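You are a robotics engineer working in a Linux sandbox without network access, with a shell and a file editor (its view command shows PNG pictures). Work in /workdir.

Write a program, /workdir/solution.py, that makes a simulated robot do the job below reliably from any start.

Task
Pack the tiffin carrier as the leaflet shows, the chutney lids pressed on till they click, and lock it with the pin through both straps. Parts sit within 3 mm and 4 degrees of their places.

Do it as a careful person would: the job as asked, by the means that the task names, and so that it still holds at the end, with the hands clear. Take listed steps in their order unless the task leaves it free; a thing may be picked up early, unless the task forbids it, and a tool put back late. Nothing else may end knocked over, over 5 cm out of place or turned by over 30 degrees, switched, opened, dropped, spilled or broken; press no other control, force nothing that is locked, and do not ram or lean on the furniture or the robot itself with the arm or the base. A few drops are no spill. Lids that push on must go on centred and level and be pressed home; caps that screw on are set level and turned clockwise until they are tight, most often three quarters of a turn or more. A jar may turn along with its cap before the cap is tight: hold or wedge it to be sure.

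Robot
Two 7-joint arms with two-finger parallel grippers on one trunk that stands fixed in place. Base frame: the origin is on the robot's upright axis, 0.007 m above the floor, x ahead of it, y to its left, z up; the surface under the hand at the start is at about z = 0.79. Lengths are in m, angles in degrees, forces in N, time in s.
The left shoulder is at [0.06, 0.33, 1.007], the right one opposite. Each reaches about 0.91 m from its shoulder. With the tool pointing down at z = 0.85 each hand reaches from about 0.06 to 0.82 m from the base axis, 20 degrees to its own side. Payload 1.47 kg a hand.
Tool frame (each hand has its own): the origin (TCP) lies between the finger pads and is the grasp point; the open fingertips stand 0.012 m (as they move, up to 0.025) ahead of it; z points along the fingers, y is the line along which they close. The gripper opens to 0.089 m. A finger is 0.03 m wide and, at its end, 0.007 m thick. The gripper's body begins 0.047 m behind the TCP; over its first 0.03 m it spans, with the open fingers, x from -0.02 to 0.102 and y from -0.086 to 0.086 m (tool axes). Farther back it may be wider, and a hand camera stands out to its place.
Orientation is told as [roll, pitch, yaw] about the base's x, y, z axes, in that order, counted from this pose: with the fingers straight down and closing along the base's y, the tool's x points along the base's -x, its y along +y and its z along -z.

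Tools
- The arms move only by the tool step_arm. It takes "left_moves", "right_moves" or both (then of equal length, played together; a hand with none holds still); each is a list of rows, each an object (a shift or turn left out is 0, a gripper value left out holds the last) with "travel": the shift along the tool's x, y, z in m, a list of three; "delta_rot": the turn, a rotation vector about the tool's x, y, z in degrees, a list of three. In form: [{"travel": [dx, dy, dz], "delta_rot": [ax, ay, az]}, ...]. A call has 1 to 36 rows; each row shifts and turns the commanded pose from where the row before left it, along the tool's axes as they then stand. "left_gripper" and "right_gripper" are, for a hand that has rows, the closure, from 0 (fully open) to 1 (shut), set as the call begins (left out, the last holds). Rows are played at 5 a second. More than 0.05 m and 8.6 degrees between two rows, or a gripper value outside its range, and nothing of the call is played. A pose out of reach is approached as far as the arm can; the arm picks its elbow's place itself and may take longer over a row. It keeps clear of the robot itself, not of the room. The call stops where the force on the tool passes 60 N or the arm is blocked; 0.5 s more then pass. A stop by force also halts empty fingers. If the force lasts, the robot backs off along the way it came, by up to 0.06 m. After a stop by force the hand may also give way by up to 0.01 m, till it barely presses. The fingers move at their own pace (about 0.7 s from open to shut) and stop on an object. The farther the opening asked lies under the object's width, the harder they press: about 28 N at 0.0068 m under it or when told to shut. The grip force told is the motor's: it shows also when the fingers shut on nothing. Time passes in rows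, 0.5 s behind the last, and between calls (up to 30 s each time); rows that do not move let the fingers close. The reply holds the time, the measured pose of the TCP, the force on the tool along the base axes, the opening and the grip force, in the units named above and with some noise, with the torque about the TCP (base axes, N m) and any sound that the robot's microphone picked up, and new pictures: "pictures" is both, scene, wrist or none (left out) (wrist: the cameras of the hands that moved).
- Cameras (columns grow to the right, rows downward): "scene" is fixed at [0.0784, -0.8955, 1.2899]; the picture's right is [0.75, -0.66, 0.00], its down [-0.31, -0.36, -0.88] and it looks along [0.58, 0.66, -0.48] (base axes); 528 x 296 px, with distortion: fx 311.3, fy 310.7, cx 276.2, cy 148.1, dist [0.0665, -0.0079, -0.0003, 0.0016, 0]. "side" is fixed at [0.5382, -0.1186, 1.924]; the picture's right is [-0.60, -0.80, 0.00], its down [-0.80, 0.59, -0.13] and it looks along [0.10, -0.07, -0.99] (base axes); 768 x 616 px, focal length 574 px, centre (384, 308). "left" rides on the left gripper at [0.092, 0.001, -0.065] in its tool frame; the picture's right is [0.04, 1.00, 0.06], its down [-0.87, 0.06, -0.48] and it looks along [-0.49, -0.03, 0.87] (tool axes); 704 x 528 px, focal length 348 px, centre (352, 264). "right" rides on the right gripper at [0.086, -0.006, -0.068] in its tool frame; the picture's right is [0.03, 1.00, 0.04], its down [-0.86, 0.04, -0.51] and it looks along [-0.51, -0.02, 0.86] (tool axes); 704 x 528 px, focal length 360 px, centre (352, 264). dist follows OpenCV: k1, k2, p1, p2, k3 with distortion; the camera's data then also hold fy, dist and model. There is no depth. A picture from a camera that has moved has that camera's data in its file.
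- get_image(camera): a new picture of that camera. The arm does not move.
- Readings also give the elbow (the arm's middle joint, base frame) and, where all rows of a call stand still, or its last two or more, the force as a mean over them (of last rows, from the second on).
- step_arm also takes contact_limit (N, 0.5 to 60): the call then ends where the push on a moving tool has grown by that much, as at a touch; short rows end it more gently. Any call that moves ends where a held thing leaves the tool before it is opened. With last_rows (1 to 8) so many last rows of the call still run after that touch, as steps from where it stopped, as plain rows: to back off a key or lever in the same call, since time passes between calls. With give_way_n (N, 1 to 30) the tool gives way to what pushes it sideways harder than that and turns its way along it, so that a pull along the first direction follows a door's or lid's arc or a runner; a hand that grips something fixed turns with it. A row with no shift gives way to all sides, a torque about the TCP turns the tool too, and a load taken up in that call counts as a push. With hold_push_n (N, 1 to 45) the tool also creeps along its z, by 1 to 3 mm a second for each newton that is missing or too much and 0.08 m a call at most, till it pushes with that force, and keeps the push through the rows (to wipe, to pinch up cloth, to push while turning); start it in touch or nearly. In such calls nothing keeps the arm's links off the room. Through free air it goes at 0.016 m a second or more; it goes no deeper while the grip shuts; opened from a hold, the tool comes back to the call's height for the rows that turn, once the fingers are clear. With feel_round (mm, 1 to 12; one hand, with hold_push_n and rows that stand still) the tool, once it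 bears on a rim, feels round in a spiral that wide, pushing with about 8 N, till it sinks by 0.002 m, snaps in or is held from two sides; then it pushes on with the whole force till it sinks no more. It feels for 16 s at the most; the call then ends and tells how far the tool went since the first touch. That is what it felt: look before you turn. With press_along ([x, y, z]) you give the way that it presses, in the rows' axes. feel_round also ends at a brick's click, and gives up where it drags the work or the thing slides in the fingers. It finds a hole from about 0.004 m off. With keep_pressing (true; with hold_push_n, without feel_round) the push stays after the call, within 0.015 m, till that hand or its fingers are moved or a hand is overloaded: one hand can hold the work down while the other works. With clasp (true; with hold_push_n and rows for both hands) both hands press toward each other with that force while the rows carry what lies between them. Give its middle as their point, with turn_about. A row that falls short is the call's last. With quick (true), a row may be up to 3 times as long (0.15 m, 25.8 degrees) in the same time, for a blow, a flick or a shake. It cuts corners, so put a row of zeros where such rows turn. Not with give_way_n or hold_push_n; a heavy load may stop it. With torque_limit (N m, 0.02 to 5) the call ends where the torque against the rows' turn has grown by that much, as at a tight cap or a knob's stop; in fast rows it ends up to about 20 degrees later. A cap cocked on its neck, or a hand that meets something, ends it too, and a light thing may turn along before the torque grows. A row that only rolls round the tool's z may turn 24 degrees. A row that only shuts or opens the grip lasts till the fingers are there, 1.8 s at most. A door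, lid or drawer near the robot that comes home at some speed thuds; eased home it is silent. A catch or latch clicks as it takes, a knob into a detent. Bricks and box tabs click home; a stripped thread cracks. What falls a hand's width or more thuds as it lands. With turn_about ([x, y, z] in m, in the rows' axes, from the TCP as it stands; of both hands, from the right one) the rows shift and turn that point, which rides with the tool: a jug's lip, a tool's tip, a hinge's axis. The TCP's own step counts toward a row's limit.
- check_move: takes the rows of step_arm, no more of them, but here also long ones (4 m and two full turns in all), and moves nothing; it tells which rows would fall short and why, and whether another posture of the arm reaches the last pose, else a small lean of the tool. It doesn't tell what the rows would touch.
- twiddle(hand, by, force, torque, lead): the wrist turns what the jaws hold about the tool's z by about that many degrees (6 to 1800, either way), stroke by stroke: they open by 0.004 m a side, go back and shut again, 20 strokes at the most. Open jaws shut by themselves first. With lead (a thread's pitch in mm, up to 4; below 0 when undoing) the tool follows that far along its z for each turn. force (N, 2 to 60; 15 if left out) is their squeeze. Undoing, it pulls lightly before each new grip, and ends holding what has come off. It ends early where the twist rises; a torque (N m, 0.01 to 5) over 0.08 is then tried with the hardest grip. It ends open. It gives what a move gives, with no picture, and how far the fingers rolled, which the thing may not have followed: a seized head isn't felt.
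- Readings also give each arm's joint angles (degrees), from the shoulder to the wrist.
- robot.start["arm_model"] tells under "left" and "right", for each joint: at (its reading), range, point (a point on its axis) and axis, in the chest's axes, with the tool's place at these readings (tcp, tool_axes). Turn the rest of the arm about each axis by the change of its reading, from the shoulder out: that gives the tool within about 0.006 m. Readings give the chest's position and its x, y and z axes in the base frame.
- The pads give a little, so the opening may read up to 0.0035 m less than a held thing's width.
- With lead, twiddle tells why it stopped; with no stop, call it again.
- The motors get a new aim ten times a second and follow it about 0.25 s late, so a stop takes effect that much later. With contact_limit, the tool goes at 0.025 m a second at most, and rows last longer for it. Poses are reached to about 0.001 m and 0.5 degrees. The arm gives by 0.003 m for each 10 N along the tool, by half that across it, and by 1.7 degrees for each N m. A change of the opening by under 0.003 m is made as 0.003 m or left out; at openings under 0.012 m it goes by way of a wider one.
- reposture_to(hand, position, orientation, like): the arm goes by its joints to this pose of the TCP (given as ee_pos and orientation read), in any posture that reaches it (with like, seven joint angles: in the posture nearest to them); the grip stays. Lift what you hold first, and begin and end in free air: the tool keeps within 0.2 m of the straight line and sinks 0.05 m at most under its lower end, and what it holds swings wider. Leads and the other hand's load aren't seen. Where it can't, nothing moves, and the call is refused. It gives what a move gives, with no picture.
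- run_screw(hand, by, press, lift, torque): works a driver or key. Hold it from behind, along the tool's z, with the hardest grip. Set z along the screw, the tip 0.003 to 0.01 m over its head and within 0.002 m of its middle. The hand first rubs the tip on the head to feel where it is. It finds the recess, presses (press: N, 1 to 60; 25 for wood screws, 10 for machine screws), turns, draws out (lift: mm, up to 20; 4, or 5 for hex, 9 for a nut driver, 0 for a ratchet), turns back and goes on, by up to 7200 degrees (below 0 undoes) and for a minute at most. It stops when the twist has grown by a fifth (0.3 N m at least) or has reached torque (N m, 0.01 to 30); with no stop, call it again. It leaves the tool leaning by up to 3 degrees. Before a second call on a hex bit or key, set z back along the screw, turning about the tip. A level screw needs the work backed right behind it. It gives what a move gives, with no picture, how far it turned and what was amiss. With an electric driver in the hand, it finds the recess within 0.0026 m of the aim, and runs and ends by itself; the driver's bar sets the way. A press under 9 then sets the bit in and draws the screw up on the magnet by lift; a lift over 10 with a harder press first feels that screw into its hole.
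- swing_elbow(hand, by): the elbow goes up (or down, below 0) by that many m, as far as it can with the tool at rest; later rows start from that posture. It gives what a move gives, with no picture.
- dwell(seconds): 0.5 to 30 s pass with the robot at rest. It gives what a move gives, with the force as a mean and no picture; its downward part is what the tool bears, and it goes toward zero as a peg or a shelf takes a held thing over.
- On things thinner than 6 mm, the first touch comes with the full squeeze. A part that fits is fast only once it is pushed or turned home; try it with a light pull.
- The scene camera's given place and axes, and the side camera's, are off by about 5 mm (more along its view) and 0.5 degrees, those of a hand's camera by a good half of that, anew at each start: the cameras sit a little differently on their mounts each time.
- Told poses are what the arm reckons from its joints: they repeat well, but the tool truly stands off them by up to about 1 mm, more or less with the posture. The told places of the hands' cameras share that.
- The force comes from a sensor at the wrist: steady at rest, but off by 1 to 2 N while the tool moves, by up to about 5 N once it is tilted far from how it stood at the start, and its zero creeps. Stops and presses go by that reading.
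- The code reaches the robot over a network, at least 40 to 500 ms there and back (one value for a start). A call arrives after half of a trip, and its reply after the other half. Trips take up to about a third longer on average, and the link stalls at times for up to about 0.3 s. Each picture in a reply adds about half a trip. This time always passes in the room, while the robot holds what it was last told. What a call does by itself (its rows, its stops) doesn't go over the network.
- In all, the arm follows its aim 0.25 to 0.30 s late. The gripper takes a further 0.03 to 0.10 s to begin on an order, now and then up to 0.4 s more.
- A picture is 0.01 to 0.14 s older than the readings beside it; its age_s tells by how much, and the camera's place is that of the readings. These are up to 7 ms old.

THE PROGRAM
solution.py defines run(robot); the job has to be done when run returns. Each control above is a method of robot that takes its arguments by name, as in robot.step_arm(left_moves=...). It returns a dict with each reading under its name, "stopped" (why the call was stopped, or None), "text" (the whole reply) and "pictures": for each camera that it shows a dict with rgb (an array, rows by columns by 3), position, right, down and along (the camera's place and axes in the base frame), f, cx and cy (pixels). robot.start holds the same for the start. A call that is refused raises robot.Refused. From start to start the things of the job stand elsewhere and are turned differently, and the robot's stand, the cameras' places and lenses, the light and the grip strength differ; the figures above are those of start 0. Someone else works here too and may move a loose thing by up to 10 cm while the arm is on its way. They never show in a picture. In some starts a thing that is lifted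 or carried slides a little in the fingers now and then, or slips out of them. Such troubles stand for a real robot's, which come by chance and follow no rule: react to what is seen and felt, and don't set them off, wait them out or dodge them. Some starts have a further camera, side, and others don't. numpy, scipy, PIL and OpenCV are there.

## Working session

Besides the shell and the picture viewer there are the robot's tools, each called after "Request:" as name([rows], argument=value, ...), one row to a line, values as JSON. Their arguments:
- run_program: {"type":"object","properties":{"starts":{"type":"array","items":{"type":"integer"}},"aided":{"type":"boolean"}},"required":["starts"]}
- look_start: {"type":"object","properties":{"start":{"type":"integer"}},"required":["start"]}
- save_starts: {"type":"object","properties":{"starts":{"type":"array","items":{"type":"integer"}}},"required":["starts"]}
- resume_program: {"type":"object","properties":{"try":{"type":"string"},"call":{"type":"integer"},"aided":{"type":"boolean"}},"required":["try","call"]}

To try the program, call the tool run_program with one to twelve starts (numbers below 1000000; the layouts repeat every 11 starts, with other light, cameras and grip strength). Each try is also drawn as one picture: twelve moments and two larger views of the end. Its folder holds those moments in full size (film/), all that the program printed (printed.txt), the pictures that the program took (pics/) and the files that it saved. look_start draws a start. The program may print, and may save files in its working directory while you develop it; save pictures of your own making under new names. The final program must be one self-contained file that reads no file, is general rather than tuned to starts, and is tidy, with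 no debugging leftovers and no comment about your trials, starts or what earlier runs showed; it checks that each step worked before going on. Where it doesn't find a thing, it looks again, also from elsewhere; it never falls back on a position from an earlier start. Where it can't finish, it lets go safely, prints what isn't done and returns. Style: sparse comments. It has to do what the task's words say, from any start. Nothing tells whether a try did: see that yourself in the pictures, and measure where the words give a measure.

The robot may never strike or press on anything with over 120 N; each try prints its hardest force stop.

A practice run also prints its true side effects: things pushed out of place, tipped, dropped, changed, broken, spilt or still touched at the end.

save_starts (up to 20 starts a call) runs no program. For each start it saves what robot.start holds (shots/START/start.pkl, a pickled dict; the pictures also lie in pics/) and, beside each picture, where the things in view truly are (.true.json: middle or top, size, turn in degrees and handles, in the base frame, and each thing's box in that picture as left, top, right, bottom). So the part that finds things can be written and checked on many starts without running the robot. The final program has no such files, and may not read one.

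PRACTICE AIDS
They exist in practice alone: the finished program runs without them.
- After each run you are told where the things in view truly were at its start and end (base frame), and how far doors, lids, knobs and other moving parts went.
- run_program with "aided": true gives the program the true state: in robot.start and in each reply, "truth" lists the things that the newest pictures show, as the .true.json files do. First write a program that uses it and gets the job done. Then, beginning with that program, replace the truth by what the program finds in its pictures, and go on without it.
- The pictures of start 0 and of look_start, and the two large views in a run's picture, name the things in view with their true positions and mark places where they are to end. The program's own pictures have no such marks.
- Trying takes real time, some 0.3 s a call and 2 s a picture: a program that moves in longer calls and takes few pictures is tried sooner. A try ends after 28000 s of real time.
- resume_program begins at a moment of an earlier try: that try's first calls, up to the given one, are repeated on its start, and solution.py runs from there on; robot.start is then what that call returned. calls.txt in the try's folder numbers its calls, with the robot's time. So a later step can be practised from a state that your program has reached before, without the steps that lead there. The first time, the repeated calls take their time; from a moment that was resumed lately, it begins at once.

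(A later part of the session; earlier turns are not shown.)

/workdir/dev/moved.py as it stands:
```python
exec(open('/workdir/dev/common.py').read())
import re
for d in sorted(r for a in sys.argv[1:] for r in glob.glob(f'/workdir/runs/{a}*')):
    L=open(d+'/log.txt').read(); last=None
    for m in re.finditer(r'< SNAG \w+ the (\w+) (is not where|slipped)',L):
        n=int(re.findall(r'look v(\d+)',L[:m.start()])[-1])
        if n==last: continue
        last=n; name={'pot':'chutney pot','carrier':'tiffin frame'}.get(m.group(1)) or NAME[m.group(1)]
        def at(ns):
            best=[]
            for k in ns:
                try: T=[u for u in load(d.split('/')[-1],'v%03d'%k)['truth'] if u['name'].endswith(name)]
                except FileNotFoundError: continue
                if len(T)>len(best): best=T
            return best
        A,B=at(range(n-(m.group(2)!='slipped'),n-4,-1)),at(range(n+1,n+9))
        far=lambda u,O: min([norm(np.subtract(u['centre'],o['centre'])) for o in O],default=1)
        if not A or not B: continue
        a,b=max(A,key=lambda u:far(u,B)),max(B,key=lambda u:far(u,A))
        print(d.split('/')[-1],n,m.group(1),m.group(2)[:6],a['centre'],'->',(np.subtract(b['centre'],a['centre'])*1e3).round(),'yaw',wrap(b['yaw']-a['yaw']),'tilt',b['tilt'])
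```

Request:
run_program(starts=[79,80,81,82,83,84,85,86,87,88,89,90], aided=true)

```text
start 79: the program ran to its end; ended at 888 s after 375 calls; force stops 0; side effects: none; picture: runs/029_start79/film.png
truly, at the start (base frame, m): tiffin frame middle [0.733, 0.103, 0.753], turned -94.0 degrees; tiffin tin middle [0.679, 0.257, 0.719], turned -177.0 degrees; tiffin tin middle [0.591, 0.018, 0.719], turned -178.0 degrees; idli middle [0.59, 0.466, 0.71], turned 164.0 degrees; idli middle [0.522, 0.495, 0.71], turned 107.0 degrees; idli middle [0.542, 0.437, 0.71], turned 75.0 degrees; mint chutney pot middle [0.721, -0.067, 0.709], turned -162.0 degrees; tomato chutney pot middle [0.704, -0.192, 0.709], turned -152.0 degrees; tiffin lid middle [0.55, 0.173, 0.72], turned -38.0 degrees; locking pin middle [0.811, -0.101, 0.702], turned -96.0 degrees; chutney pot lid middle [0.637, -0.116, 0.702], turned 174.0 degrees; chutney pot lid middle [0.634, -0.214, 0.702], turned -148.0 degrees; steel idli dish middle [0.564, 0.47, 0.706], turned 177.0 degrees; washing-up liquid middle [0.451, 0.629, 0.803], turned -46.0 degrees
truly, at the end (base frame, m): tiffin frame middle [0.6, 0.0, 0.752], turned -89.0 degrees; tiffin tin middle [0.599, 0.0, 0.724], turned 94.0 degrees; tiffin tin middle [0.6, 0.0, 0.764], turned -178.0 degrees; idli middle [0.586, 0.024, 0.715], turned -61.0 degrees; idli middle [0.585, -0.024, 0.715], turned -164.0 degrees; idli middle [0.628, 0.0, 0.715], turned -169.0 degrees; mint chutney pot middle [0.572, -0.001, 0.758], turned -11.0 degrees; tomato chutney pot middle [0.626, 0.0, 0.758], turned -171.0 degrees; tiffin lid middle [0.6, 0.0, 0.807], turned -90.0 degrees; locking pin middle [0.6, -0.008, 0.794],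 turned -89.0 degrees; chutney pot lid middle [0.626, 0.0, 0.768], turned 15.0 degrees; chutney pot lid middle [0.572, -0.001, 0.768], turned -147.0 degrees
The carrier is packed and locked.

start 80: the program ran to its end; ended at 1510 s after 620 calls; force stops 0; side effects: none; picture: runs/029_start80/film.png
truly, at the start (base frame, m): tiffin frame middle [0.71, -0.216, 0.847], turned -95.0 degrees; tiffin tin middle [0.563, -0.045, 0.807], turned 160.0 degrees; tiffin tin middle [0.75, -0.053, 0.807], turned 155.0 degrees; idli middle [0.686, 0.21, 0.797], turned 124.0 degrees; idli middle [0.625, 0.262, 0.797], turned -81.0 degrees; idli middle [0.622, 0.19, 0.797], turned 80.0 degrees; mint chutney pot middle [0.595, -0.439, 0.795], turned 145.0 degrees; tomato chutney pot middle [0.551, -0.563, 0.795], turned -160.0 degrees; tiffin lid middle [0.516, -0.23, 0.808], turned -67.0 degrees; locking pin middle [0.708, -0.471, 0.787], turned -145.0 degrees; chutney pot lid middle [0.484, -0.359, 0.787], turned -161.0 degrees; chutney pot lid middle [0.463, -0.476, 0.787], turned 139.0 degrees; steel idli dish middle [0.649, 0.211, 0.792], turned 172.0 degrees; steel tumbler middle [0.838, 0.156, 0.832], turned 110.0 degrees
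truly, at the end (base frame, m): tiffin frame middle [0.591, 0.0, 0.847], turned -90.0 degrees; tiffin tin middle [0.591, 0.0, 0.861], turned -79.0 degrees; tiffin tin middle [0.591, 0.001, 0.813], turned 168.0 degrees; idli middle [0.573, 0.03, 0.802], turned -141.0 degrees; idli middle [0.625, 0.001, 0.802], turned 164.0 degrees; idli middle [0.575, -0.027, 0.802], turned -75.0 degrees; mint chutney pot middle [0.558, 0.001, 0.853], turned -155.0 degrees; tomato chutney pot middle [0.622, 0.001, 0.853], turned -160.0 degrees; tiffin lid middle [0.591, 0.0, 0.911], turned -90.0 degrees; locking pin middle [0.592, -0.011, 0.896], turned -90.0 degrees; chutney pot lid middle [0.622, 0.001, 0.865], turned 159.0 degrees; chutney pot lid middle [0.558, 0.001, 0.865], turned 41.0 degrees
Snag: the tin is not where it was
Snag: the cap slipped in the fingers
Snag: the cap slipped in the fingers
Snag: the cap did not go on the green pot
The carrier is packed and locked.

start 81: the program ran to its end; ended at 1063 s after 485 calls; force stops 0; side effects: none; picture: runs/029_start81/film.png
truly, at the start (base frame, m): tiffin frame middle [0.753, -0.176, 0.769], turned -128.0 degrees; tiffin tin middle [0.592, -0.011, 0.733], turned 169.0 degrees; tiffin tin middle [0.575, -0.238, 0.733], turned -175.0 degrees; idli middle [0.773, 0.207, 0.723], turned 17.0 degrees; idli middle [0.684, 0.241, 0.723], turned 97.0 degrees; idli middle [0.705, 0.183, 0.723], turned -104.0 degrees; mint chutney pot middle [0.61, -0.404, 0.722], turned 178.0 degrees; tomato chutney pot middle [0.627, -0.473, 0.722], turned 167.0 degrees; tiffin lid middle [0.76, 0.014, 0.734], turned -72.0 degrees; locking pin middle [0.725, -0.43, 0.714], turned -58.0 degrees; chutney pot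 lid middle [0.477, -0.396, 0.714], turned 169.0 degrees; chutney pot lid middle [0.527, -0.483, 0.714], turned 166.0 degrees; cream cleaner middle [0.485, -0.674, 0.813], turned 62.0 degrees; steel idli dish middle [0.723, 0.214, 0.719], turned -166.0 degrees
truly, at the end (base frame, m): tiffin frame middle [0.6, 0.0, 0.769], turned -90.0 degrees; tiffin tin middle [0.6, 0.0, 0.782], turned 99.0 degrees; tiffin tin middle [0.6, -0.001, 0.738], turned -44.0 degrees; idli middle [0.586, -0.028, 0.728], turned -93.0 degrees; idli middle [0.584, 0.026, 0.728], turned 98.0 degrees; idli middle [0.63, -0.001, 0.728], turned -4.0 degrees; mint chutney pot middle [0.571, 0.0, 0.775], turned -172.0 degrees; tomato chutney pot middle [0.629, 0.0, 0.775], turned -138.0 degrees; tiffin lid middle [0.6, 0.0, 0.828], turned -90.0 degrees; locking pin middle [0.6, -0.009, 0.813], turned -89.0 degrees; chutney pot lid middle [0.629, 0.0, 0.786], turned -131.0 degrees; chutney pot lid middle [0.571, 0.0, 0.786], turned 166.0 degrees
Snag: the idli slipped in the fingers
Snag: something is under the idli
The carrier is packed and locked.

start 82: the program ran to its end; ended at 858 s after 374 calls; force stops 0; side effects: none; picture: runs/029_start82/film.png
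truly, at the start (base frame, m): tiffin frame middle [0.741, -0.159, 0.762], turned -117.0 degrees; tiffin tin middle [0.612, 0.008, 0.729], turned 159.0 degrees; tiffin tin middle [0.604, -0.183, 0.729], turned -160.0 degrees; idli middle [0.756, 0.255, 0.72], turned 164.0 degrees; idli middle [0.69, 0.275, 0.72], turned 163.0 degrees; idli middle [0.683, 0.215, 0.72], turned 13.0 degrees; mint chutney pot middle [0.663, -0.266, 0.718], turned -179.0 degrees; tomato chutney pot middle [0.637, -0.416, 0.718], turned 178.0 degrees; tiffin lid middle [0.82, 0.052, 0.729], turned -102.0 degrees; locking pin middle [0.789, -0.339, 0.711], turned -124.0 degrees; chutney pot lid middle [0.609, -0.311, 0.711], turned 144.0 degrees; chutney pot lid middle [0.552, -0.423, 0.711], turned 157.0 degrees
truly, at the end (base frame, m): tiffin frame middle [0.611, 0.0, 0.762], turned -90.0 degrees; tiffin tin middle [0.61, 0.0, 0.774], turned 130.0 degrees; tiffin tin middle [0.61, 0.0, 0.733], turned -20.0 degrees; idli middle [0.596, -0.025, 0.724], turned 31.0 degrees; idli middle [0.597, 0.023, 0.724], turned 169.0 degrees; idli middle [0.638, 0.0, 0.724], turned 134.0 degrees; mint chutney pot middle [0.583, 0.0, 0.767], turned 140.0 degrees; tomato chutney pot middle [0.637, 0.0, 0.767], turned 168.0 degrees; tiffin lid middle [0.611, 0.0, 0.816], turned -89.0 degrees; locking pin middle [0.61, -0.008, 0.803], turned -89.0 degrees; chutney pot lid middle [0.637, 0.0, 0.777], turned 143.0 degrees; chutney pot lid middle [0.583, 0.0, 0.777], turned 158.0 degrees
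The carrier is packed and locked.

start 83: the program ran to its end; ended at 955 s after 383 calls; force stops 0; side effects: none; picture: runs/029_start83/film.png
truly, at the start (base frame, m): tiffin frame middle [0.755, -0.191, 0.753], turned -112.0 degrees; tiffin tin middle [0.596, 0.001, 0.72], turned 178.0 degrees; tiffin tin middle [0.57, -0.218, 0.72], turned -179.0 degrees; idli middle [0.693, 0.196, 0.711], turned 54.0 degrees; idli middle [0.643, 0.234, 0.711], turned 10.0 degrees; idli middle [0.612, 0.185, 0.711], turned 51.0 degrees; mint chutney pot middle [0.592, -0.477, 0.71], turned 156.0 degrees; tomato chutney pot middle [0.609, -0.349, 0.71], turned -174.0 degrees; tiffin lid middle [0.758, 0.026, 0.721], turned -88.0 degrees; locking pin middle [0.746, -0.346, 0.703], turned -117.0 degrees; chutney pot lid middle [0.504, -0.377, 0.703], turned 165.0 degrees; chutney pot lid middle [0.5, -0.483, 0.703], turned 150.0 degrees
truly, at the end (base frame, m): tiffin frame middle [0.589, 0.0, 0.753], turned -90.0 degrees; tiffin tin middle [0.59, 0.0, 0.765], turned 128.0 degrees; tiffin tin middle [0.59, 0.0, 0.725], turned -170.0 degrees; idli middle [0.576, 0.024, 0.716], turned 174.0 degrees; idli middle [0.576, -0.026, 0.716], turned -38.0 degrees; idli middle [0.617, 0.0, 0.716], turned -159.0 degrees; mint chutney pot middle [0.562, 0.001, 0.758], turned 160.0 degrees; tomato chutney pot middle [0.615, 0.0, 0.758], turned -173.0 degrees; tiffin lid middle [0.59, 0.0, 0.806], turned -90.0 degrees; locking pin middle [0.589, -0.008, 0.793], turned -90.0 degrees; chutney pot lid middle [0.615, 0.0, 0.768], turned 125.0 degrees; chutney pot lid middle [0.562, 0.001, 0.768], turned 149.0 degrees
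Snag: the frame is not where it was
The carrier is packed and locked.

start 84: the program ran to its end; ended at 940 s after 416 calls; force stops 0; side effects: none; picture: runs/029_start84/film.png
truly, at the start (base frame, m): tiffin frame middle [0.767, -0.07, 0.815], turned -79.0 degrees; tiffin tin middle [0.74, 0.128, 0.78], turned -171.0 degrees; tiffin tin middle [0.604, -0.125, 0.78], turned -162.0 degrees; idli middle [0.683, 0.372, 0.771], turned 49.0 degrees; idli middle [0.64, 0.415, 0.771], turned -89.0 degrees; idli middle [0.62, 0.35, 0.771], turned 86.0 degrees; mint chutney pot middle [0.647, -0.303, 0.769], turned 175.0 degrees; tomato chutney pot middle [0.636, -0.237, 0.769], turned -175.0 degrees; tiffin lid middle [0.559, 0.03, 0.781], turned -95.0 degrees; locking pin middle [0.728, -0.267, 0.762], turned -62.0 degrees; chutney pot lid middle [0.536, -0.251, 0.762], turned -169.0 degrees; chutney pot lid middle [0.646, -0.368, 0.762], turned 149.0 degrees
truly, at the end (base frame, m): tiffin frame middle [0.571, 0.021, 0.815], turned -90.0 degrees; tiffin tin middle [0.571, 0.022, 0.828], turned -151.0 degrees; tiffin tin middle [0.571, 0.021, 0.785], turned -172.0 degrees; idli middle [0.557, 0.046, 0.776], turned 174.0 degrees; idli middle [0.556, -0.005, 0.776], turned 56.0 degrees; idli middle [0.601, 0.021, 0.776], turned -139.0 degrees; mint chutney pot middle [0.543, 0.022, 0.821], turned 114.0 degrees; tomato chutney pot middle [0.601, 0.021, 0.821], turned -126.0 degrees; tiffin lid middle [0.572, 0.022, 0.872], turned -90.0 degrees; locking pin middle [0.573, 0.013, 0.858], turned -90.0 degrees; chutney pot lid middle [0.601, 0.021, 0.831], turned -168.0 degrees; chutney pot lid middle [0.543, 0.022, 0.831], turned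 149.0 degrees
The carrier is packed and locked.

start 85: the program ran to its end; ended at 912 s after 405 calls; force stops 0; side effects: none; picture: runs/029_start85/film.png
truly, at the start (base frame, m): tiffin frame middle [0.778, -0.014, 0.864], turned -102.0 degrees; tiffin tin middle [0.574, 0.039, 0.823], turned 174.0 degrees; tiffin tin middle [0.593, -0.124, 0.823], turned -160.0 degrees; idli middle [0.617, 0.376, 0.812], turned 39.0 degrees; idli middle [0.556, 0.449, 0.812], turned -40.0 degrees; idli middle [0.541, 0.373, 0.812], turned 152.0 degrees; mint chutney pot middle [0.649, -0.372, 0.811], turned -175.0 degrees; tomato chutney pot middle [0.659, -0.26, 0.811], turned -178.0 degrees; tiffin lid middle [0.736, 0.177, 0.824], turned -56.0 degrees; locking pin middle [0.775, -0.273, 0.802], turned -126.0 degrees; chutney pot lid middle [0.541, -0.259, 0.803], turned 164.0 degrees; chutney pot lid middle [0.554, -0.4, 0.803], turned -164.0 degrees
truly, at the end (base frame, m): tiffin frame middle [0.551, 0.04, 0.864], turned -90.0 degrees; tiffin tin middle [0.551, 0.04, 0.878], turned 155.0 degrees; tiffin tin middle [0.551, 0.04, 0.829], turned -170.0 degrees; idli middle [0.534, 0.069, 0.818], turned 179.0 degrees; idli middle [0.585, 0.04, 0.818], turned -141.0 degrees; idli middle [0.534, 0.011, 0.818], turned -3.0 degrees; mint chutney pot middle [0.517, 0.041, 0.87], turned -176.0 degrees; tomato chutney pot middle [0.583, 0.04, 0.87], turned 152.0 degrees; tiffin lid middle [0.551, 0.041, 0.929], turned -90.0 degrees; locking pin middle [0.55, 0.029, 0.914], turned -90.0 degrees; chutney pot lid middle [0.583, 0.04, 0.883], turned 165.0 degrees; chutney pot lid middle [0.517, 0.041, 0.883], turned -164.0 degrees
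The carrier is packed and locked.

start 86: the program ran to its end; ended at 1063 s after 438 calls; force stops 0; side effects: none; picture: runs/029_start86/film.png
truly, at the start (base frame, m): tiffin frame middle [0.751, -0.21, 0.774], turned -88.0 degrees; tiffin tin middle [0.573, -0.045, 0.738], turned 165.0 degrees; tiffin tin middle [0.555, -0.228, 0.738], turned 153.0 degrees; idli middle [0.795, 0.188, 0.728], turned -155.0 degrees; idli middle [0.735, 0.226, 0.728], turned 47.0 degrees; idli middle [0.737, 0.135, 0.728], turned -96.0 degrees; mint chutney pot middle [0.576, -0.515, 0.727], turned 178.0 degrees; tomato chutney pot middle [0.493, -0.339, 0.727], turned 149.0 degrees; tiffin lid middle [0.774, -0.037, 0.739], turned -84.0 degrees; locking pin middle [0.713, -0.412, 0.719], turned -101.0 degrees; chutney pot lid middle [0.593, -0.394, 0.72], turned -149.0 degrees; chutney pot lid middle [0.495, -0.47, 0.72], turned 129.0 degrees; steel tumbler middle [0.588, 0.165, 0.761], turned -79.0 degrees; washing-up liquid middle [0.413, -0.685, 0.821], turned -56.0 degrees; steel idli dish middle [0.75, 0.176, 0.724], turned 170.0 degrees
truly, at the end (base frame, m): tiffin frame middle [0.581, -0.059, 0.774], turned -89.0 degrees; tiffin tin middle [0.581, -0.06, 0.787], turned -165.0 degrees; tiffin tin middle [0.582, -0.059, 0.743], turned -155.0 degrees; idli middle [0.567, -0.086, 0.733], turned 91.0 degrees; idli middle [0.566, -0.034, 0.733], turned 73.0 degrees; idli middle [0.612, -0.058, 0.733], turned 15.0 degrees; mint chutney pot middle [0.551, -0.059, 0.78], turned -152.0 degrees; tomato chutney pot middle [0.61, -0.059, 0.78], turned 159.0 degrees; tiffin lid middle [0.581, -0.06, 0.833], turned -90.0 degrees; locking pin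 middle [0.581, -0.069, 0.818], turned -90.0 degrees; chutney pot lid middle [0.61, -0.059, 0.791], turned -149.0 degrees; chutney pot lid middle [0.551, -0.059, 0.791], turned 129.0 degrees
Snag: the pot is not where it was
The carrier is packed and locked.

start 87: the program ran to its end; ended at 929 s after 400 calls; force stops 0; side effects: none; picture: runs/029_start87/film.png
truly, at the start (base frame, m): tiffin frame middle [0.734, -0.198, 0.753], turned -102.0 degrees; tiffin tin middle [0.578, -0.077, 0.716], turned 156.0 degrees; tiffin tin middle [0.571, -0.25, 0.716], turned -173.0 degrees; idli middle [0.716, 0.253, 0.706], turned -74.0 degrees; idli middle [0.656, 0.265, 0.706], turned -41.0 degrees; idli middle [0.64, 0.199, 0.706], turned -3.0 degrees; mint chutney pot middle [0.641, -0.371, 0.704], turned 148.0 degrees; tomato chutney pot middle [0.616, -0.472, 0.704], turned 158.0 degrees; tiffin lid middle [0.746, -0.004, 0.717], turned -60.0 degrees; locking pin middle [0.727, -0.406, 0.697], turned -73.0 degrees; chutney pot lid middle [0.514, -0.345, 0.697], turned 151.0 degrees; chutney pot lid middle [0.494, -0.445, 0.697], turned 150.0 degrees; steel idli dish middle [0.677, 0.226, 0.702], turned 179.0 degrees
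truly, at the end (base frame, m): tiffin frame middle [0.591, 0.001, 0.753], turned -90.0 degrees; tiffin tin middle [0.591, 0.0, 0.767], turned 126.0 degrees; tiffin tin middle [0.591, 0.0, 0.721], turned -43.0 degrees; idli middle [0.576, -0.026, 0.711], turned 137.0 degrees; idli middle [0.574, 0.027, 0.711], turned -50.0 degrees; idli middle [0.622, 0.001, 0.711], turned 133.0 degrees; mint chutney pot middle [0.561, 0.001, 0.759], turned 128.0 degrees; tomato chutney pot middle [0.621, 0.0, 0.759], turned 149.0 degrees; tiffin lid middle [0.59, 0.0, 0.814], turned -89.0 degrees; locking pin middle [0.591, -0.008, 0.799], turned -89.0 degrees; chutney pot lid middle [0.621, 0.0, 0.771], turned 102.0 degrees; chutney pot lid middle [0.561, 0.001, 0.771], turned 142.0 degrees
The carrier is packed and locked.

start 88: the program ran to its end; ended at 985 s after 449 calls; force stops 0; side effects: none; picture: runs/029_start88/film.png
truly, at the start (base frame, m): tiffin frame middle [0.745, -0.217, 0.861], turned -119.0 degrees; tiffin tin middle [0.858, -0.017, 0.819], turned 169.0 degrees; tiffin tin middle [0.539, -0.267, 0.819], turned 173.0 degrees; idli middle [0.719, 0.178, 0.807], turned -27.0 degrees; idli middle [0.656, 0.229, 0.807], turned 150.0 degrees; idli middle [0.652, 0.135, 0.807], turned -97.0 degrees; mint chutney pot middle [0.585, -0.477, 0.805], turned 160.0 degrees; tomato chutney pot middle [0.541, -0.573, 0.805], turned -157.0 degrees; tiffin lid middle [0.568, -0.071, 0.82], turned -87.0 degrees; locking pin middle [0.699, -0.501, 0.797], turned -118.0 degrees; chutney pot lid middle [0.469, -0.426, 0.797], turned 149.0 degrees; chutney pot lid middle [0.433, -0.568, 0.797], turned 149.0 degrees; steel idli dish middle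 [0.69, 0.183, 0.802], turned 175.0 degrees
truly, at the end (base frame, m): tiffin frame middle [0.6, -0.01, 0.861], turned -90.0 degrees; tiffin tin middle [0.601, -0.01, 0.825], turned 165.0 degrees; tiffin tin middle [0.601, -0.009, 0.877], turned -165.0 degrees; idli middle [0.581, 0.021, 0.813], turned 108.0 degrees; idli middle [0.635, -0.01, 0.813], turned 24.0 degrees; idli middle [0.581, -0.042, 0.813], turned -92.0 degrees; mint chutney pot middle [0.566, -0.01, 0.868], turned 159.0 degrees; tomato chutney pot middle [0.634, -0.01, 0.868], turned -167.0 degrees; tiffin lid middle [0.6, -0.01, 0.931], turned -90.0 degrees; locking pin middle [0.6, -0.021, 0.914], turned -91.0 degrees; chutney pot lid middle [0.634, -0.01, 0.881], turned 149.0 degrees; chutney pot lid middle [0.566, -0.01, 0.881], turned 129.0 degrees
The carrier is packed and locked.

start 89: the program ran to its end; ended at 964 s after 390 calls; force stops 0; side effects: none; picture: runs/029_start89/film.png
truly, at the start (base frame, m): tiffin frame middle [0.718, -0.253, 0.763], turned -99.0 degrees; tiffin tin middle [0.583, -0.081, 0.73], turned -175.0 degrees; tiffin tin middle [0.576, -0.277, 0.73], turned -156.0 degrees; idli middle [0.753, 0.147, 0.721], turned 19.0 degrees; idli middle [0.676, 0.145, 0.721], turned -106.0 degrees; idli middle [0.704, 0.089, 0.721], turned 9.0 degrees; mint chutney pot middle [0.56, -0.548, 0.72], turned 138.0 degrees; tomato chutney pot middle [0.583, -0.438, 0.72], turned 146.0 degrees; tiffin lid middle [0.762, -0.034, 0.731], turned -87.0 degrees; locking pin middle [0.673, -0.476, 0.713], turned -105.0 degrees; chutney pot lid middle [0.526, -0.411, 0.713], turned 167.0 degrees; chutney pot lid middle [0.494, -0.481, 0.713],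 turned 163.0 degrees
truly, at the end (base frame, m): tiffin frame middle [0.61, -0.001, 0.763], turned -90.0 degrees; tiffin tin middle [0.61, 0.0, 0.775], turned -163.0 degrees; tiffin tin middle [0.61, -0.002, 0.735], turned -56.0 degrees; idli middle [0.597, -0.024, 0.726], turned -106.0 degrees; idli middle [0.597, 0.022, 0.726], turned -131.0 degrees; idli middle [0.638, 0.0, 0.726], turned 109.0 degrees; mint chutney pot middle [0.584, -0.001, 0.768], turned -162.0 degrees; tomato chutney pot middle [0.636, 0.0, 0.768], turned 176.0 degrees; tiffin lid middle [0.611, 0.0, 0.816], turned -90.0 degrees; locking pin middle [0.611, -0.009, 0.803], turned -90.0 degrees; chutney pot lid middle [0.636, 0.0, 0.778], turned 116.0 degrees; chutney pot lid middle [0.584, -0.001, 0.778], turned 164.0 degrees
The carrier is packed and locked.

start 90: the program ran to its end; ended at 1009 s after 413 calls; force stops 0; side effects: none; picture: runs/029_start90/film.png
truly, at the start (base frame, m): tiffin frame middle [0.733, 0.103, 0.753], turned -94.0 degrees; tiffin tin middle [0.679, 0.257, 0.719], turned -177.0 degrees; tiffin tin middle [0.591, 0.018, 0.719], turned -178.0 degrees; idli middle [0.59, 0.466, 0.71], turned 164.0 degrees; idli middle [0.522, 0.495, 0.71], turned 107.0 degrees; idli middle [0.542, 0.437, 0.71], turned 75.0 degrees; mint chutney pot middle [0.721, -0.067, 0.709], turned -162.0 degrees; tomato chutney pot middle [0.704, -0.192, 0.709], turned -152.0 degrees; tiffin lid middle [0.55, 0.173, 0.72], turned -38.0 degrees; locking pin middle [0.811, -0.101, 0.702], turned -96.0 degrees; chutney pot lid middle [0.637, -0.116, 0.702], turned 174.0 degrees; chutney pot lid middle [0.634, -0.214, 0.702], turned -148.0 degrees; steel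 idli dish middle [0.564, 0.47, 0.706], turned 177.0 degrees; washing-up liquid middle [0.451, 0.629, 0.803], turned -46.0 degrees
truly, at the end (base frame, m): tiffin frame middle [0.601, 0.001, 0.752], turned -90.0 degrees; tiffin tin middle [0.602, 0.001, 0.724], turned 88.0 degrees; tiffin tin middle [0.601, 0.001, 0.764], turned 171.0 degrees; idli middle [0.588, 0.024, 0.715], turned -62.0 degrees; idli middle [0.589, -0.023, 0.715], turned -164.0 degrees; idli middle [0.632, 0.001, 0.715], turned -170.0 degrees; mint chutney pot middle [0.574, 0.001, 0.758], turned -2.0 degrees; tomato chutney pot middle [0.628, 0.0, 0.758], turned -169.0 degrees; tiffin lid middle [0.602, 0.001, 0.807], turned -91.0 degrees; locking pin middle [0.602, -0.009, 0.794], turned -90.0 degrees; chutney pot lid middle [0.628, 0.0, 0.768], turned 14.0 degrees; chutney pot lid middle [0.574, 0.001, 0.768], turned -148.0 degrees
Snag: something is under the tin
The carrier is packed and locked.
```

```bash
cd /workdir && python dev/check.py 029; python dev/moved.py 029 | cut -c1-150; for s in 81 90; do grep -B26 -m1 "SNAG put_down something is under\|SNAG pack something is under" runs/029_start$s/log.txt | cut -c1-180 | sed 's/q7 [-0-9,]*//'; done
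```

```text
029_79 tin 1.0 0.0 idli 0.7/1.7 1.5/0.9 0.7/0.8 pot 1.0/1.0 1.2/1.2 cap 9.8 9.8 lid 0.0 -1° z109.3 pin 0.4T5! [-0.3 -0.1  0.7]
029_80 tin 1.0 0.0 idli 1.4/1.2 1.0/0.3 2.3/1.4 pot 1.3/1.3 1.5/1.5 cap 10.0 10.0 lid 0.0 0° z108.9 pin 1.5T5! [1.1 1.  0.7]
029_81 tin 1.0 0.0 idli 2.0/1.4 0.9/0.8 1.2/0.6 pot 0.0/0.0 0.0/0.0 cap 10.1 10.1 lid 0.0 0° z108.8 pin 0.0T13! [ 0.  -0.  -0.8]
029_82 tin 1.0 1.0 idli 1.1/0.6 1.4/1.8 1.2/0.2 pot 0.7/0.3 1.3/0.3 cap 9.9 9.9 lid 0.0 1° z109.1 pin 1.0T5! [-0.3 -1.   0.5]
029_83 tin 1.0 1.0 idli 0.9/0.1 2.1/1.9 0.2/0.8 pot 0.3/1.3 1.2/2.0 cap 10.1 10.1 lid 1.0 0° z108.9 pin 0.1T5! [-0.1 -0.  -0.1]
029_84 tin 0.0 1.0 idli 1.2/1.2 0.3/0.3 0.3/0.3 pot 1.8/2.1 1.0/0.2 cap 9.4 9.4 lid 1.4 0° z108.2 pin 2.1T13! [-0.7  2.  -0.8]
029_85 tin 0.0 0.0 idli 0.8/0.8 0.3/0.3 0.8/0.8 pot 0.5/0.5 1.8/1.8 cap 10.6 10.6 lid 1.0 0° z108.4 pin 1.4T4! [ 0.9 -1.   0.5]
029_86 tin 1.0 1.0 idli 0.9/0.3 1.5/1.3 0.6/0.8 pot 0.5/0.5 1.1/1.8 cap 10.1 10.1 lid 1.0 -1° z108.8 pin 1.0T4! [ 1.  -0.2 -0.8]
029_87 tin 1.0 1.0 idli 1.0/1.7 1.9/1.2 0.7/1.2 pot 1.0/0.0 0.0/1.0 cap 10.6 10.6 lid 1.4 1° z108.6 pin 0.3T5! [-0.3 -0.  -0.5]
029_88 tin 1.0 1.4 idli 1.0/1.9 1.3/2.3 1.0/1.9 pot 0.4/1.7 0.4/1.2 cap 10.0 10.0 lid 0.0 0° z108.7 pin 0.4T5! [ 0.4 -0.  -0.2]
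029_89 tin 1.0 1.0 idli 1.4/2.2 1.4/0.9 1.0/2.0 pot 1.0/0.3 0.3/1.0 cap 10.1 10.1 lid 1.4 0° z108.9 pin 1.0T5! [-0.1  1.  -0.1]
029_90 tin 1.0 0.0 idli 2.0/1.6 2.3/1.4 2.6/1.6! pot 1.0/1.0 0.1/0.1 cap 9.8 9.8 lid 1.0 -1° z108.3 pin 1.9T5! [ 1.7  1.  -0.3]
029_start80 53 tin is not [0.651, 0.402, 0.807] -> [ 22. -21.   0.] yaw 0.0 tilt 0
029_start80 109 cap slippe [0.649, -0.25, 0.814] -> [ 1. -1.  3.] yaw 0.0 tilt 180
029_start81 38 idli slippe [0.571, -0.006, 0.877] -> [  12.   34. -149.] yaw 11.0 tilt 0
029_start83 20 frame is not [0.755, -0.191, 0.753] -> [71. 28.  0.] yaw -2.0 tilt 0
029_start86 67 pot is not [0.576, -0.515, 0.727] -> [63. 51.  0.] yaw 0.0 tilt 0
< pick left
  [192] t507 l n43 [ 0.6061 -0.0226  0.8792] err [-0.3  0.6  0.5] 0.2 F [-0.1 -0.3 -0.2] M [ 0.03 -0.01 -0.02] w 46.4/3.8    
  [193] look v057 left
    load idli [0.95, 0.96, 0.62, 0.4] moved(tool) [ 0.5  0.1 -1.4] [-0.  -0.   0.1] TRUTH d [-0.3  0.4  2.4] tilt 0.2/0 v057
    fit tin solid 0.79 moved [0.5 0.2 0. ] [0. 0. 0.] TRUTH d [ 0.8 -0.5  0.1] tilt 0.0/0 v057
    fit tin solid 0.79 moved [ 1.  -0.8  0. ] [0. 0. 0.] TRUTH d [ 0.8 -0.5  0.1] tilt 0.0/0 v057
  [194] t510 l n8 [0.5906 0.0179 0.8043] err [-0.2  0.1 -0.3] 0.3 F [ 0.1 -0.3 -0.4] M [ 0.04 -0.02 -0.03] w 46.4/3.6    
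  [195] look v058 left
    load idli [0.89, 0.91, 0.87, 0.19] moved(tool) [ 0.2  0.1 -1.1] [-0. -0.  0.] TRUTH d [0.2 0.8 2.6] tilt 0.3/0 v058
  [196] t511 l n1 [0.5917 0.0168 0.8036] err [ 0.9 -0.9 -0.3] 0.2 F [ 0.   0.  -0.2] M [ 0.   -0.01 -0.02] w 46.4/4.0    
< fetch (left )
  [197] t514 l n2 [0.5913 0.0175 0.7664] err [ 0.5 -0.2 18.5] 0.2 F [-0.3 -0.1 -0.4] M [ 0.03 -0.04 -0.03] w 46.4/4.0  2.5 TOUCH 
< lower 0.0229
  [198] look v059 left
    load idli [0.6, 0.57, 0.57, 0.42] moved(tool) [-0.4  0.   2. ] [ 0.  -0.1  0. ] TRUTH d [-0.1  0.5 -0.7] tilt 0.2/9 v059
  [199] t516 l n1 [0.5909 0.0178 0.7747] err [-0.4  0.3  0.2] 0.1 F [-0.2 -0.3 -0.3] M [ 0.07 -0.03 -0.03] w 46.4/3.6    
  [200] t517 l n1 [0.5911 0.0181 0.7656] err [ 0.2  0.4 15.2] 0.2 F [ 0.  -0.3 -0.1] M [ 0.07 -0.01 -0.02] w 46.8/4.3  2.5 TOUCH 
< lower 0.0196
  [201] look v060 left
    load idli [0.64, 0.64, 0.44, 0.57] moved(tool) [-0.2 -0.1 -1.1] [ 0.  -0.1 -0. ] TRUTH d [-0.2  0.8 -0.9] tilt 0.2/9 v060
  [202] t518 l n1 [0.591  0.0179 0.7736] err [-0.1 -0.1 -0.1] 0.0 F [ 0.1 -0.4 -0.4] M [ 0.08  0.   -0.01] w 46.8/3.5    
  [203] t520 l n1 [0.5909 0.0177 0.765 ] err [ 0.   0.  15.3] 0.3 F [-0.1 -0.5  0.1] M [ 0.05 -0.01 -0.02] w 46.8/4.2  2.5 TOUCH 
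< lower 0.0197
  [204] look v061 left
    load idli [0.72, 0.7, 0.67, 0.58] moved(tool) [0.2 0.2 0. ] [-0. -0.  0.] TRUTH d [-0.6  0.9 -0.8] tilt 0.3/9 v061
  [205] t522 l n1 [0.5911 0.0175 0.7735] err [ 0.2 -0.3  0.5] 0.1 F [-0.1 -0.2 -0.4] M [ 0.04 -0.02 -0.02] w 46.8/3.9    
< SNAG pack something is under the idli
  [44] t149 l n6 [0.5326 0.0173 0.7892] err [-0.   0.3 -0.4] 0.2 F [ 0.2 -0.3 -0.4] M [ 0.03 -0.02 -0.01] w 23.2/0.0    
  [45] look v017 left
    fit tin solid 0.90 moved [0.2 0.1 0. ] [0. 0. 0.] TRUTH d [-0.7 -0.8  0.4] tilt 0.0/0 v017
  [46] t153 l n2 [0.5329 0.017  0.7442] err [ 0.3 -0.  -0.4] 0.5 F [-0.1 -0.5 -0.1] M [ 0.07 -0.01  0.  ] w 23.2/0.1  3  
  [47] t154 l n0 [0.5327 0.0174 0.7449]  F [ 0.  -0.4 -0.1] M [ 0.07  0.03 -0.01] w 4.8/26.3    
  [48] t155 l n1 [0.5327 0.0175 0.7563] err [-0.   0.4 -0.2] 0.2 F [-0.2 -0.1 -0.6] M [ 0.01  0.01 -0.01] w 4.8/26.1    
< pick left
> put_down [48] left ([0.57   0.64   0.6969] )
  [50] t166 l n39 [0.6214 0.6112 0.7751] err [1.8 0.3 0.2] 0.1 F [ 0.2 -0.3 -1. ] M [ 0.03 -0.02 -0.01] w 4.8/25.9    
  [51] look v018 left
    load tin [0.19, 0.18, 0.15, 0.41] moved(tool) [ 0.3 -0.3  1.1] [0. 0. 0.] TRUTH d [-1.3 -1.4 19.4] tilt 0.1/1 v018
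  [52] t170 l n1 [0.6206 0.6103 0.7623] err [ 1.  -0.6  9.3] 0.2 F [ 0.5 -0.6 -0.4] M [0.06 0.07 0.  ] w 4.8/26.3  4 TOUCH 
< lower 0.0174
  [53] look v019 left
    load tin [0.13, 0.18, 0.32, 0.39] moved(tool) [-0.3 -0.7 -0.1] [0. 0. 0.] TRUTH d [-0.8 -2.6 16.8] tilt 0.2/1 v019
  [54] t172 l n1 [0.6198 0.6104 0.7709] err [-0.6  0.1  0.6] 0.1 F [-0.2 -0.5 -0.6] M [ 0.05 -0.04 -0.01] w 4.8/26.8    
  [55] t174 l n1 [0.6197 0.6106 0.7624] err [ 0.1 -0.3  9.4] 0.2 F [-0.2 -0.5  0. ] M [ 0.03 -0.02  0.  ] w 4.8/26.8  4 TOUCH 
< lower 0.0175
  [56] look v020 left
    load tin [0.15, 0.36, 0.35, 0.46] moved(tool) [0.  0.2 0.1] [-0.1 -0.   0. ] TRUTH d [-0.7 -2.2 16.9] tilt 0.2/1 v020
  [57] t176 l n1 [0.6197 0.6114 0.7706] err [-0.   0.8  0.2] 0.1 F [-0.4 -0.3 -1. ] M [ 0.02 -0.08 -0.01] w 4.8/26.0    
  [58] t177 l n1 [0.6199 0.6106 0.7623] err [ 0.3 -0.3  9.3] 0.3 F [ 0.1 -0.4  0.3] M [ 0.03  0.01 -0.01] w 4.8/26.4  4 TOUCH 
< lower 0.0174
  [59] look v021 left
    load tin [0.14, 0.38, 0.34, 0.48] moved(tool) [ 1.9 -0.2 11.3] [0.1 0.5 0. ] TRUTH d [ 0.1 -0.7  5.6] tilt 0.8/1 v021
  [60] t180 l n1 [0.6197 0.6106 0.77  ] err [-0.2 -0.  -0.3] 0.0 F [-0.1 -0.1 -1.1] M [-0.01 -0.04 -0.01] w 4.8/26.6    
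< SNAG put_down something is under the tin
```

```bash
cd /workdir && grep -v "^  \[" runs/029_start81/log.txt | grep -v "^    fit\|^    load\|^    down" | cut -c1-150 | sed -n '/slipped/,/upper tin/p' | head -60; python dev/f.py 029_start81 53 58 59 47
```

```text
< SNAG fetch the idli slipped in the fingers
< SNAG pack the idli slipped in the fingers
< SNAG pack_idlis the idli slipped in the fingers
> free_hands [143]
> look_round [148] 1
> find_carrier [166] (  )
> search [168] idli (  )
< search (idli)
> bring_frame [180]
STATE 180 2
===== the idlis
> pack_idlis [180]
> pack [180] idli [ 0.  28.   8.1]
> in_place [180] idli  1.9000
< in_place True
> pack [182] idli [-24.2487 -14.       8.1   ]
> fetch [182] (idli idli)  0.0604
> pick [182] idli (left tilt10 ([0.7747 0.2067 0.7128] )) 0.0120
< pick left
< fetch (left )
< lower 0.0229
< lower 0.0196
< lower 0.0197
< SNAG pack something is under the idli
< SNAG pack_idlis something is under the idli
> free_hands [205]
> put_down [206] left ([0.774  0.2073 0.7128] )
< lower 0.0008
> look_round [216] 2
> find_carrier [234] (  )
> search [236] idli (  )
< search (idli)
> bring_frame [242]
STATE 242 2
===== the idlis
> pack_idlis [242]
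> pack [242] idli [ 0.  28.   8.1]
> in_place [242] idli  1.9000
< in_place True
> pack [244] idli [-24.2487 -14.       8.1   ]
> fetch [244] (idli)  0.0604
> pick [244] idli (right tilt14 ([0.5832 0.029  0.7171] )) 0.0120
< pick right
< fetch (right )
< lower 0.0001
> in_place [261] idli  1.6500
< in_place True
> pack [263] idli [ 24.2487 -14.       8.1   ]
> fetch [263] (idli)  0.0604
> pick [263] idli (left tilt14 ([0.7741 0.2068 0.7128] )) 0.0120
< pick left
< fetch (left )
< lower 0.0002
> in_place [283] idli  1.6500
< in_place True
> pack [285] idli [ 0.  28.   8.1]
> in_place [285] idli  1.9000
< in_place True
> pack [287] idli [-24.2487 -14.       8.1   ]
> in_place [287] idli  1.9000
```

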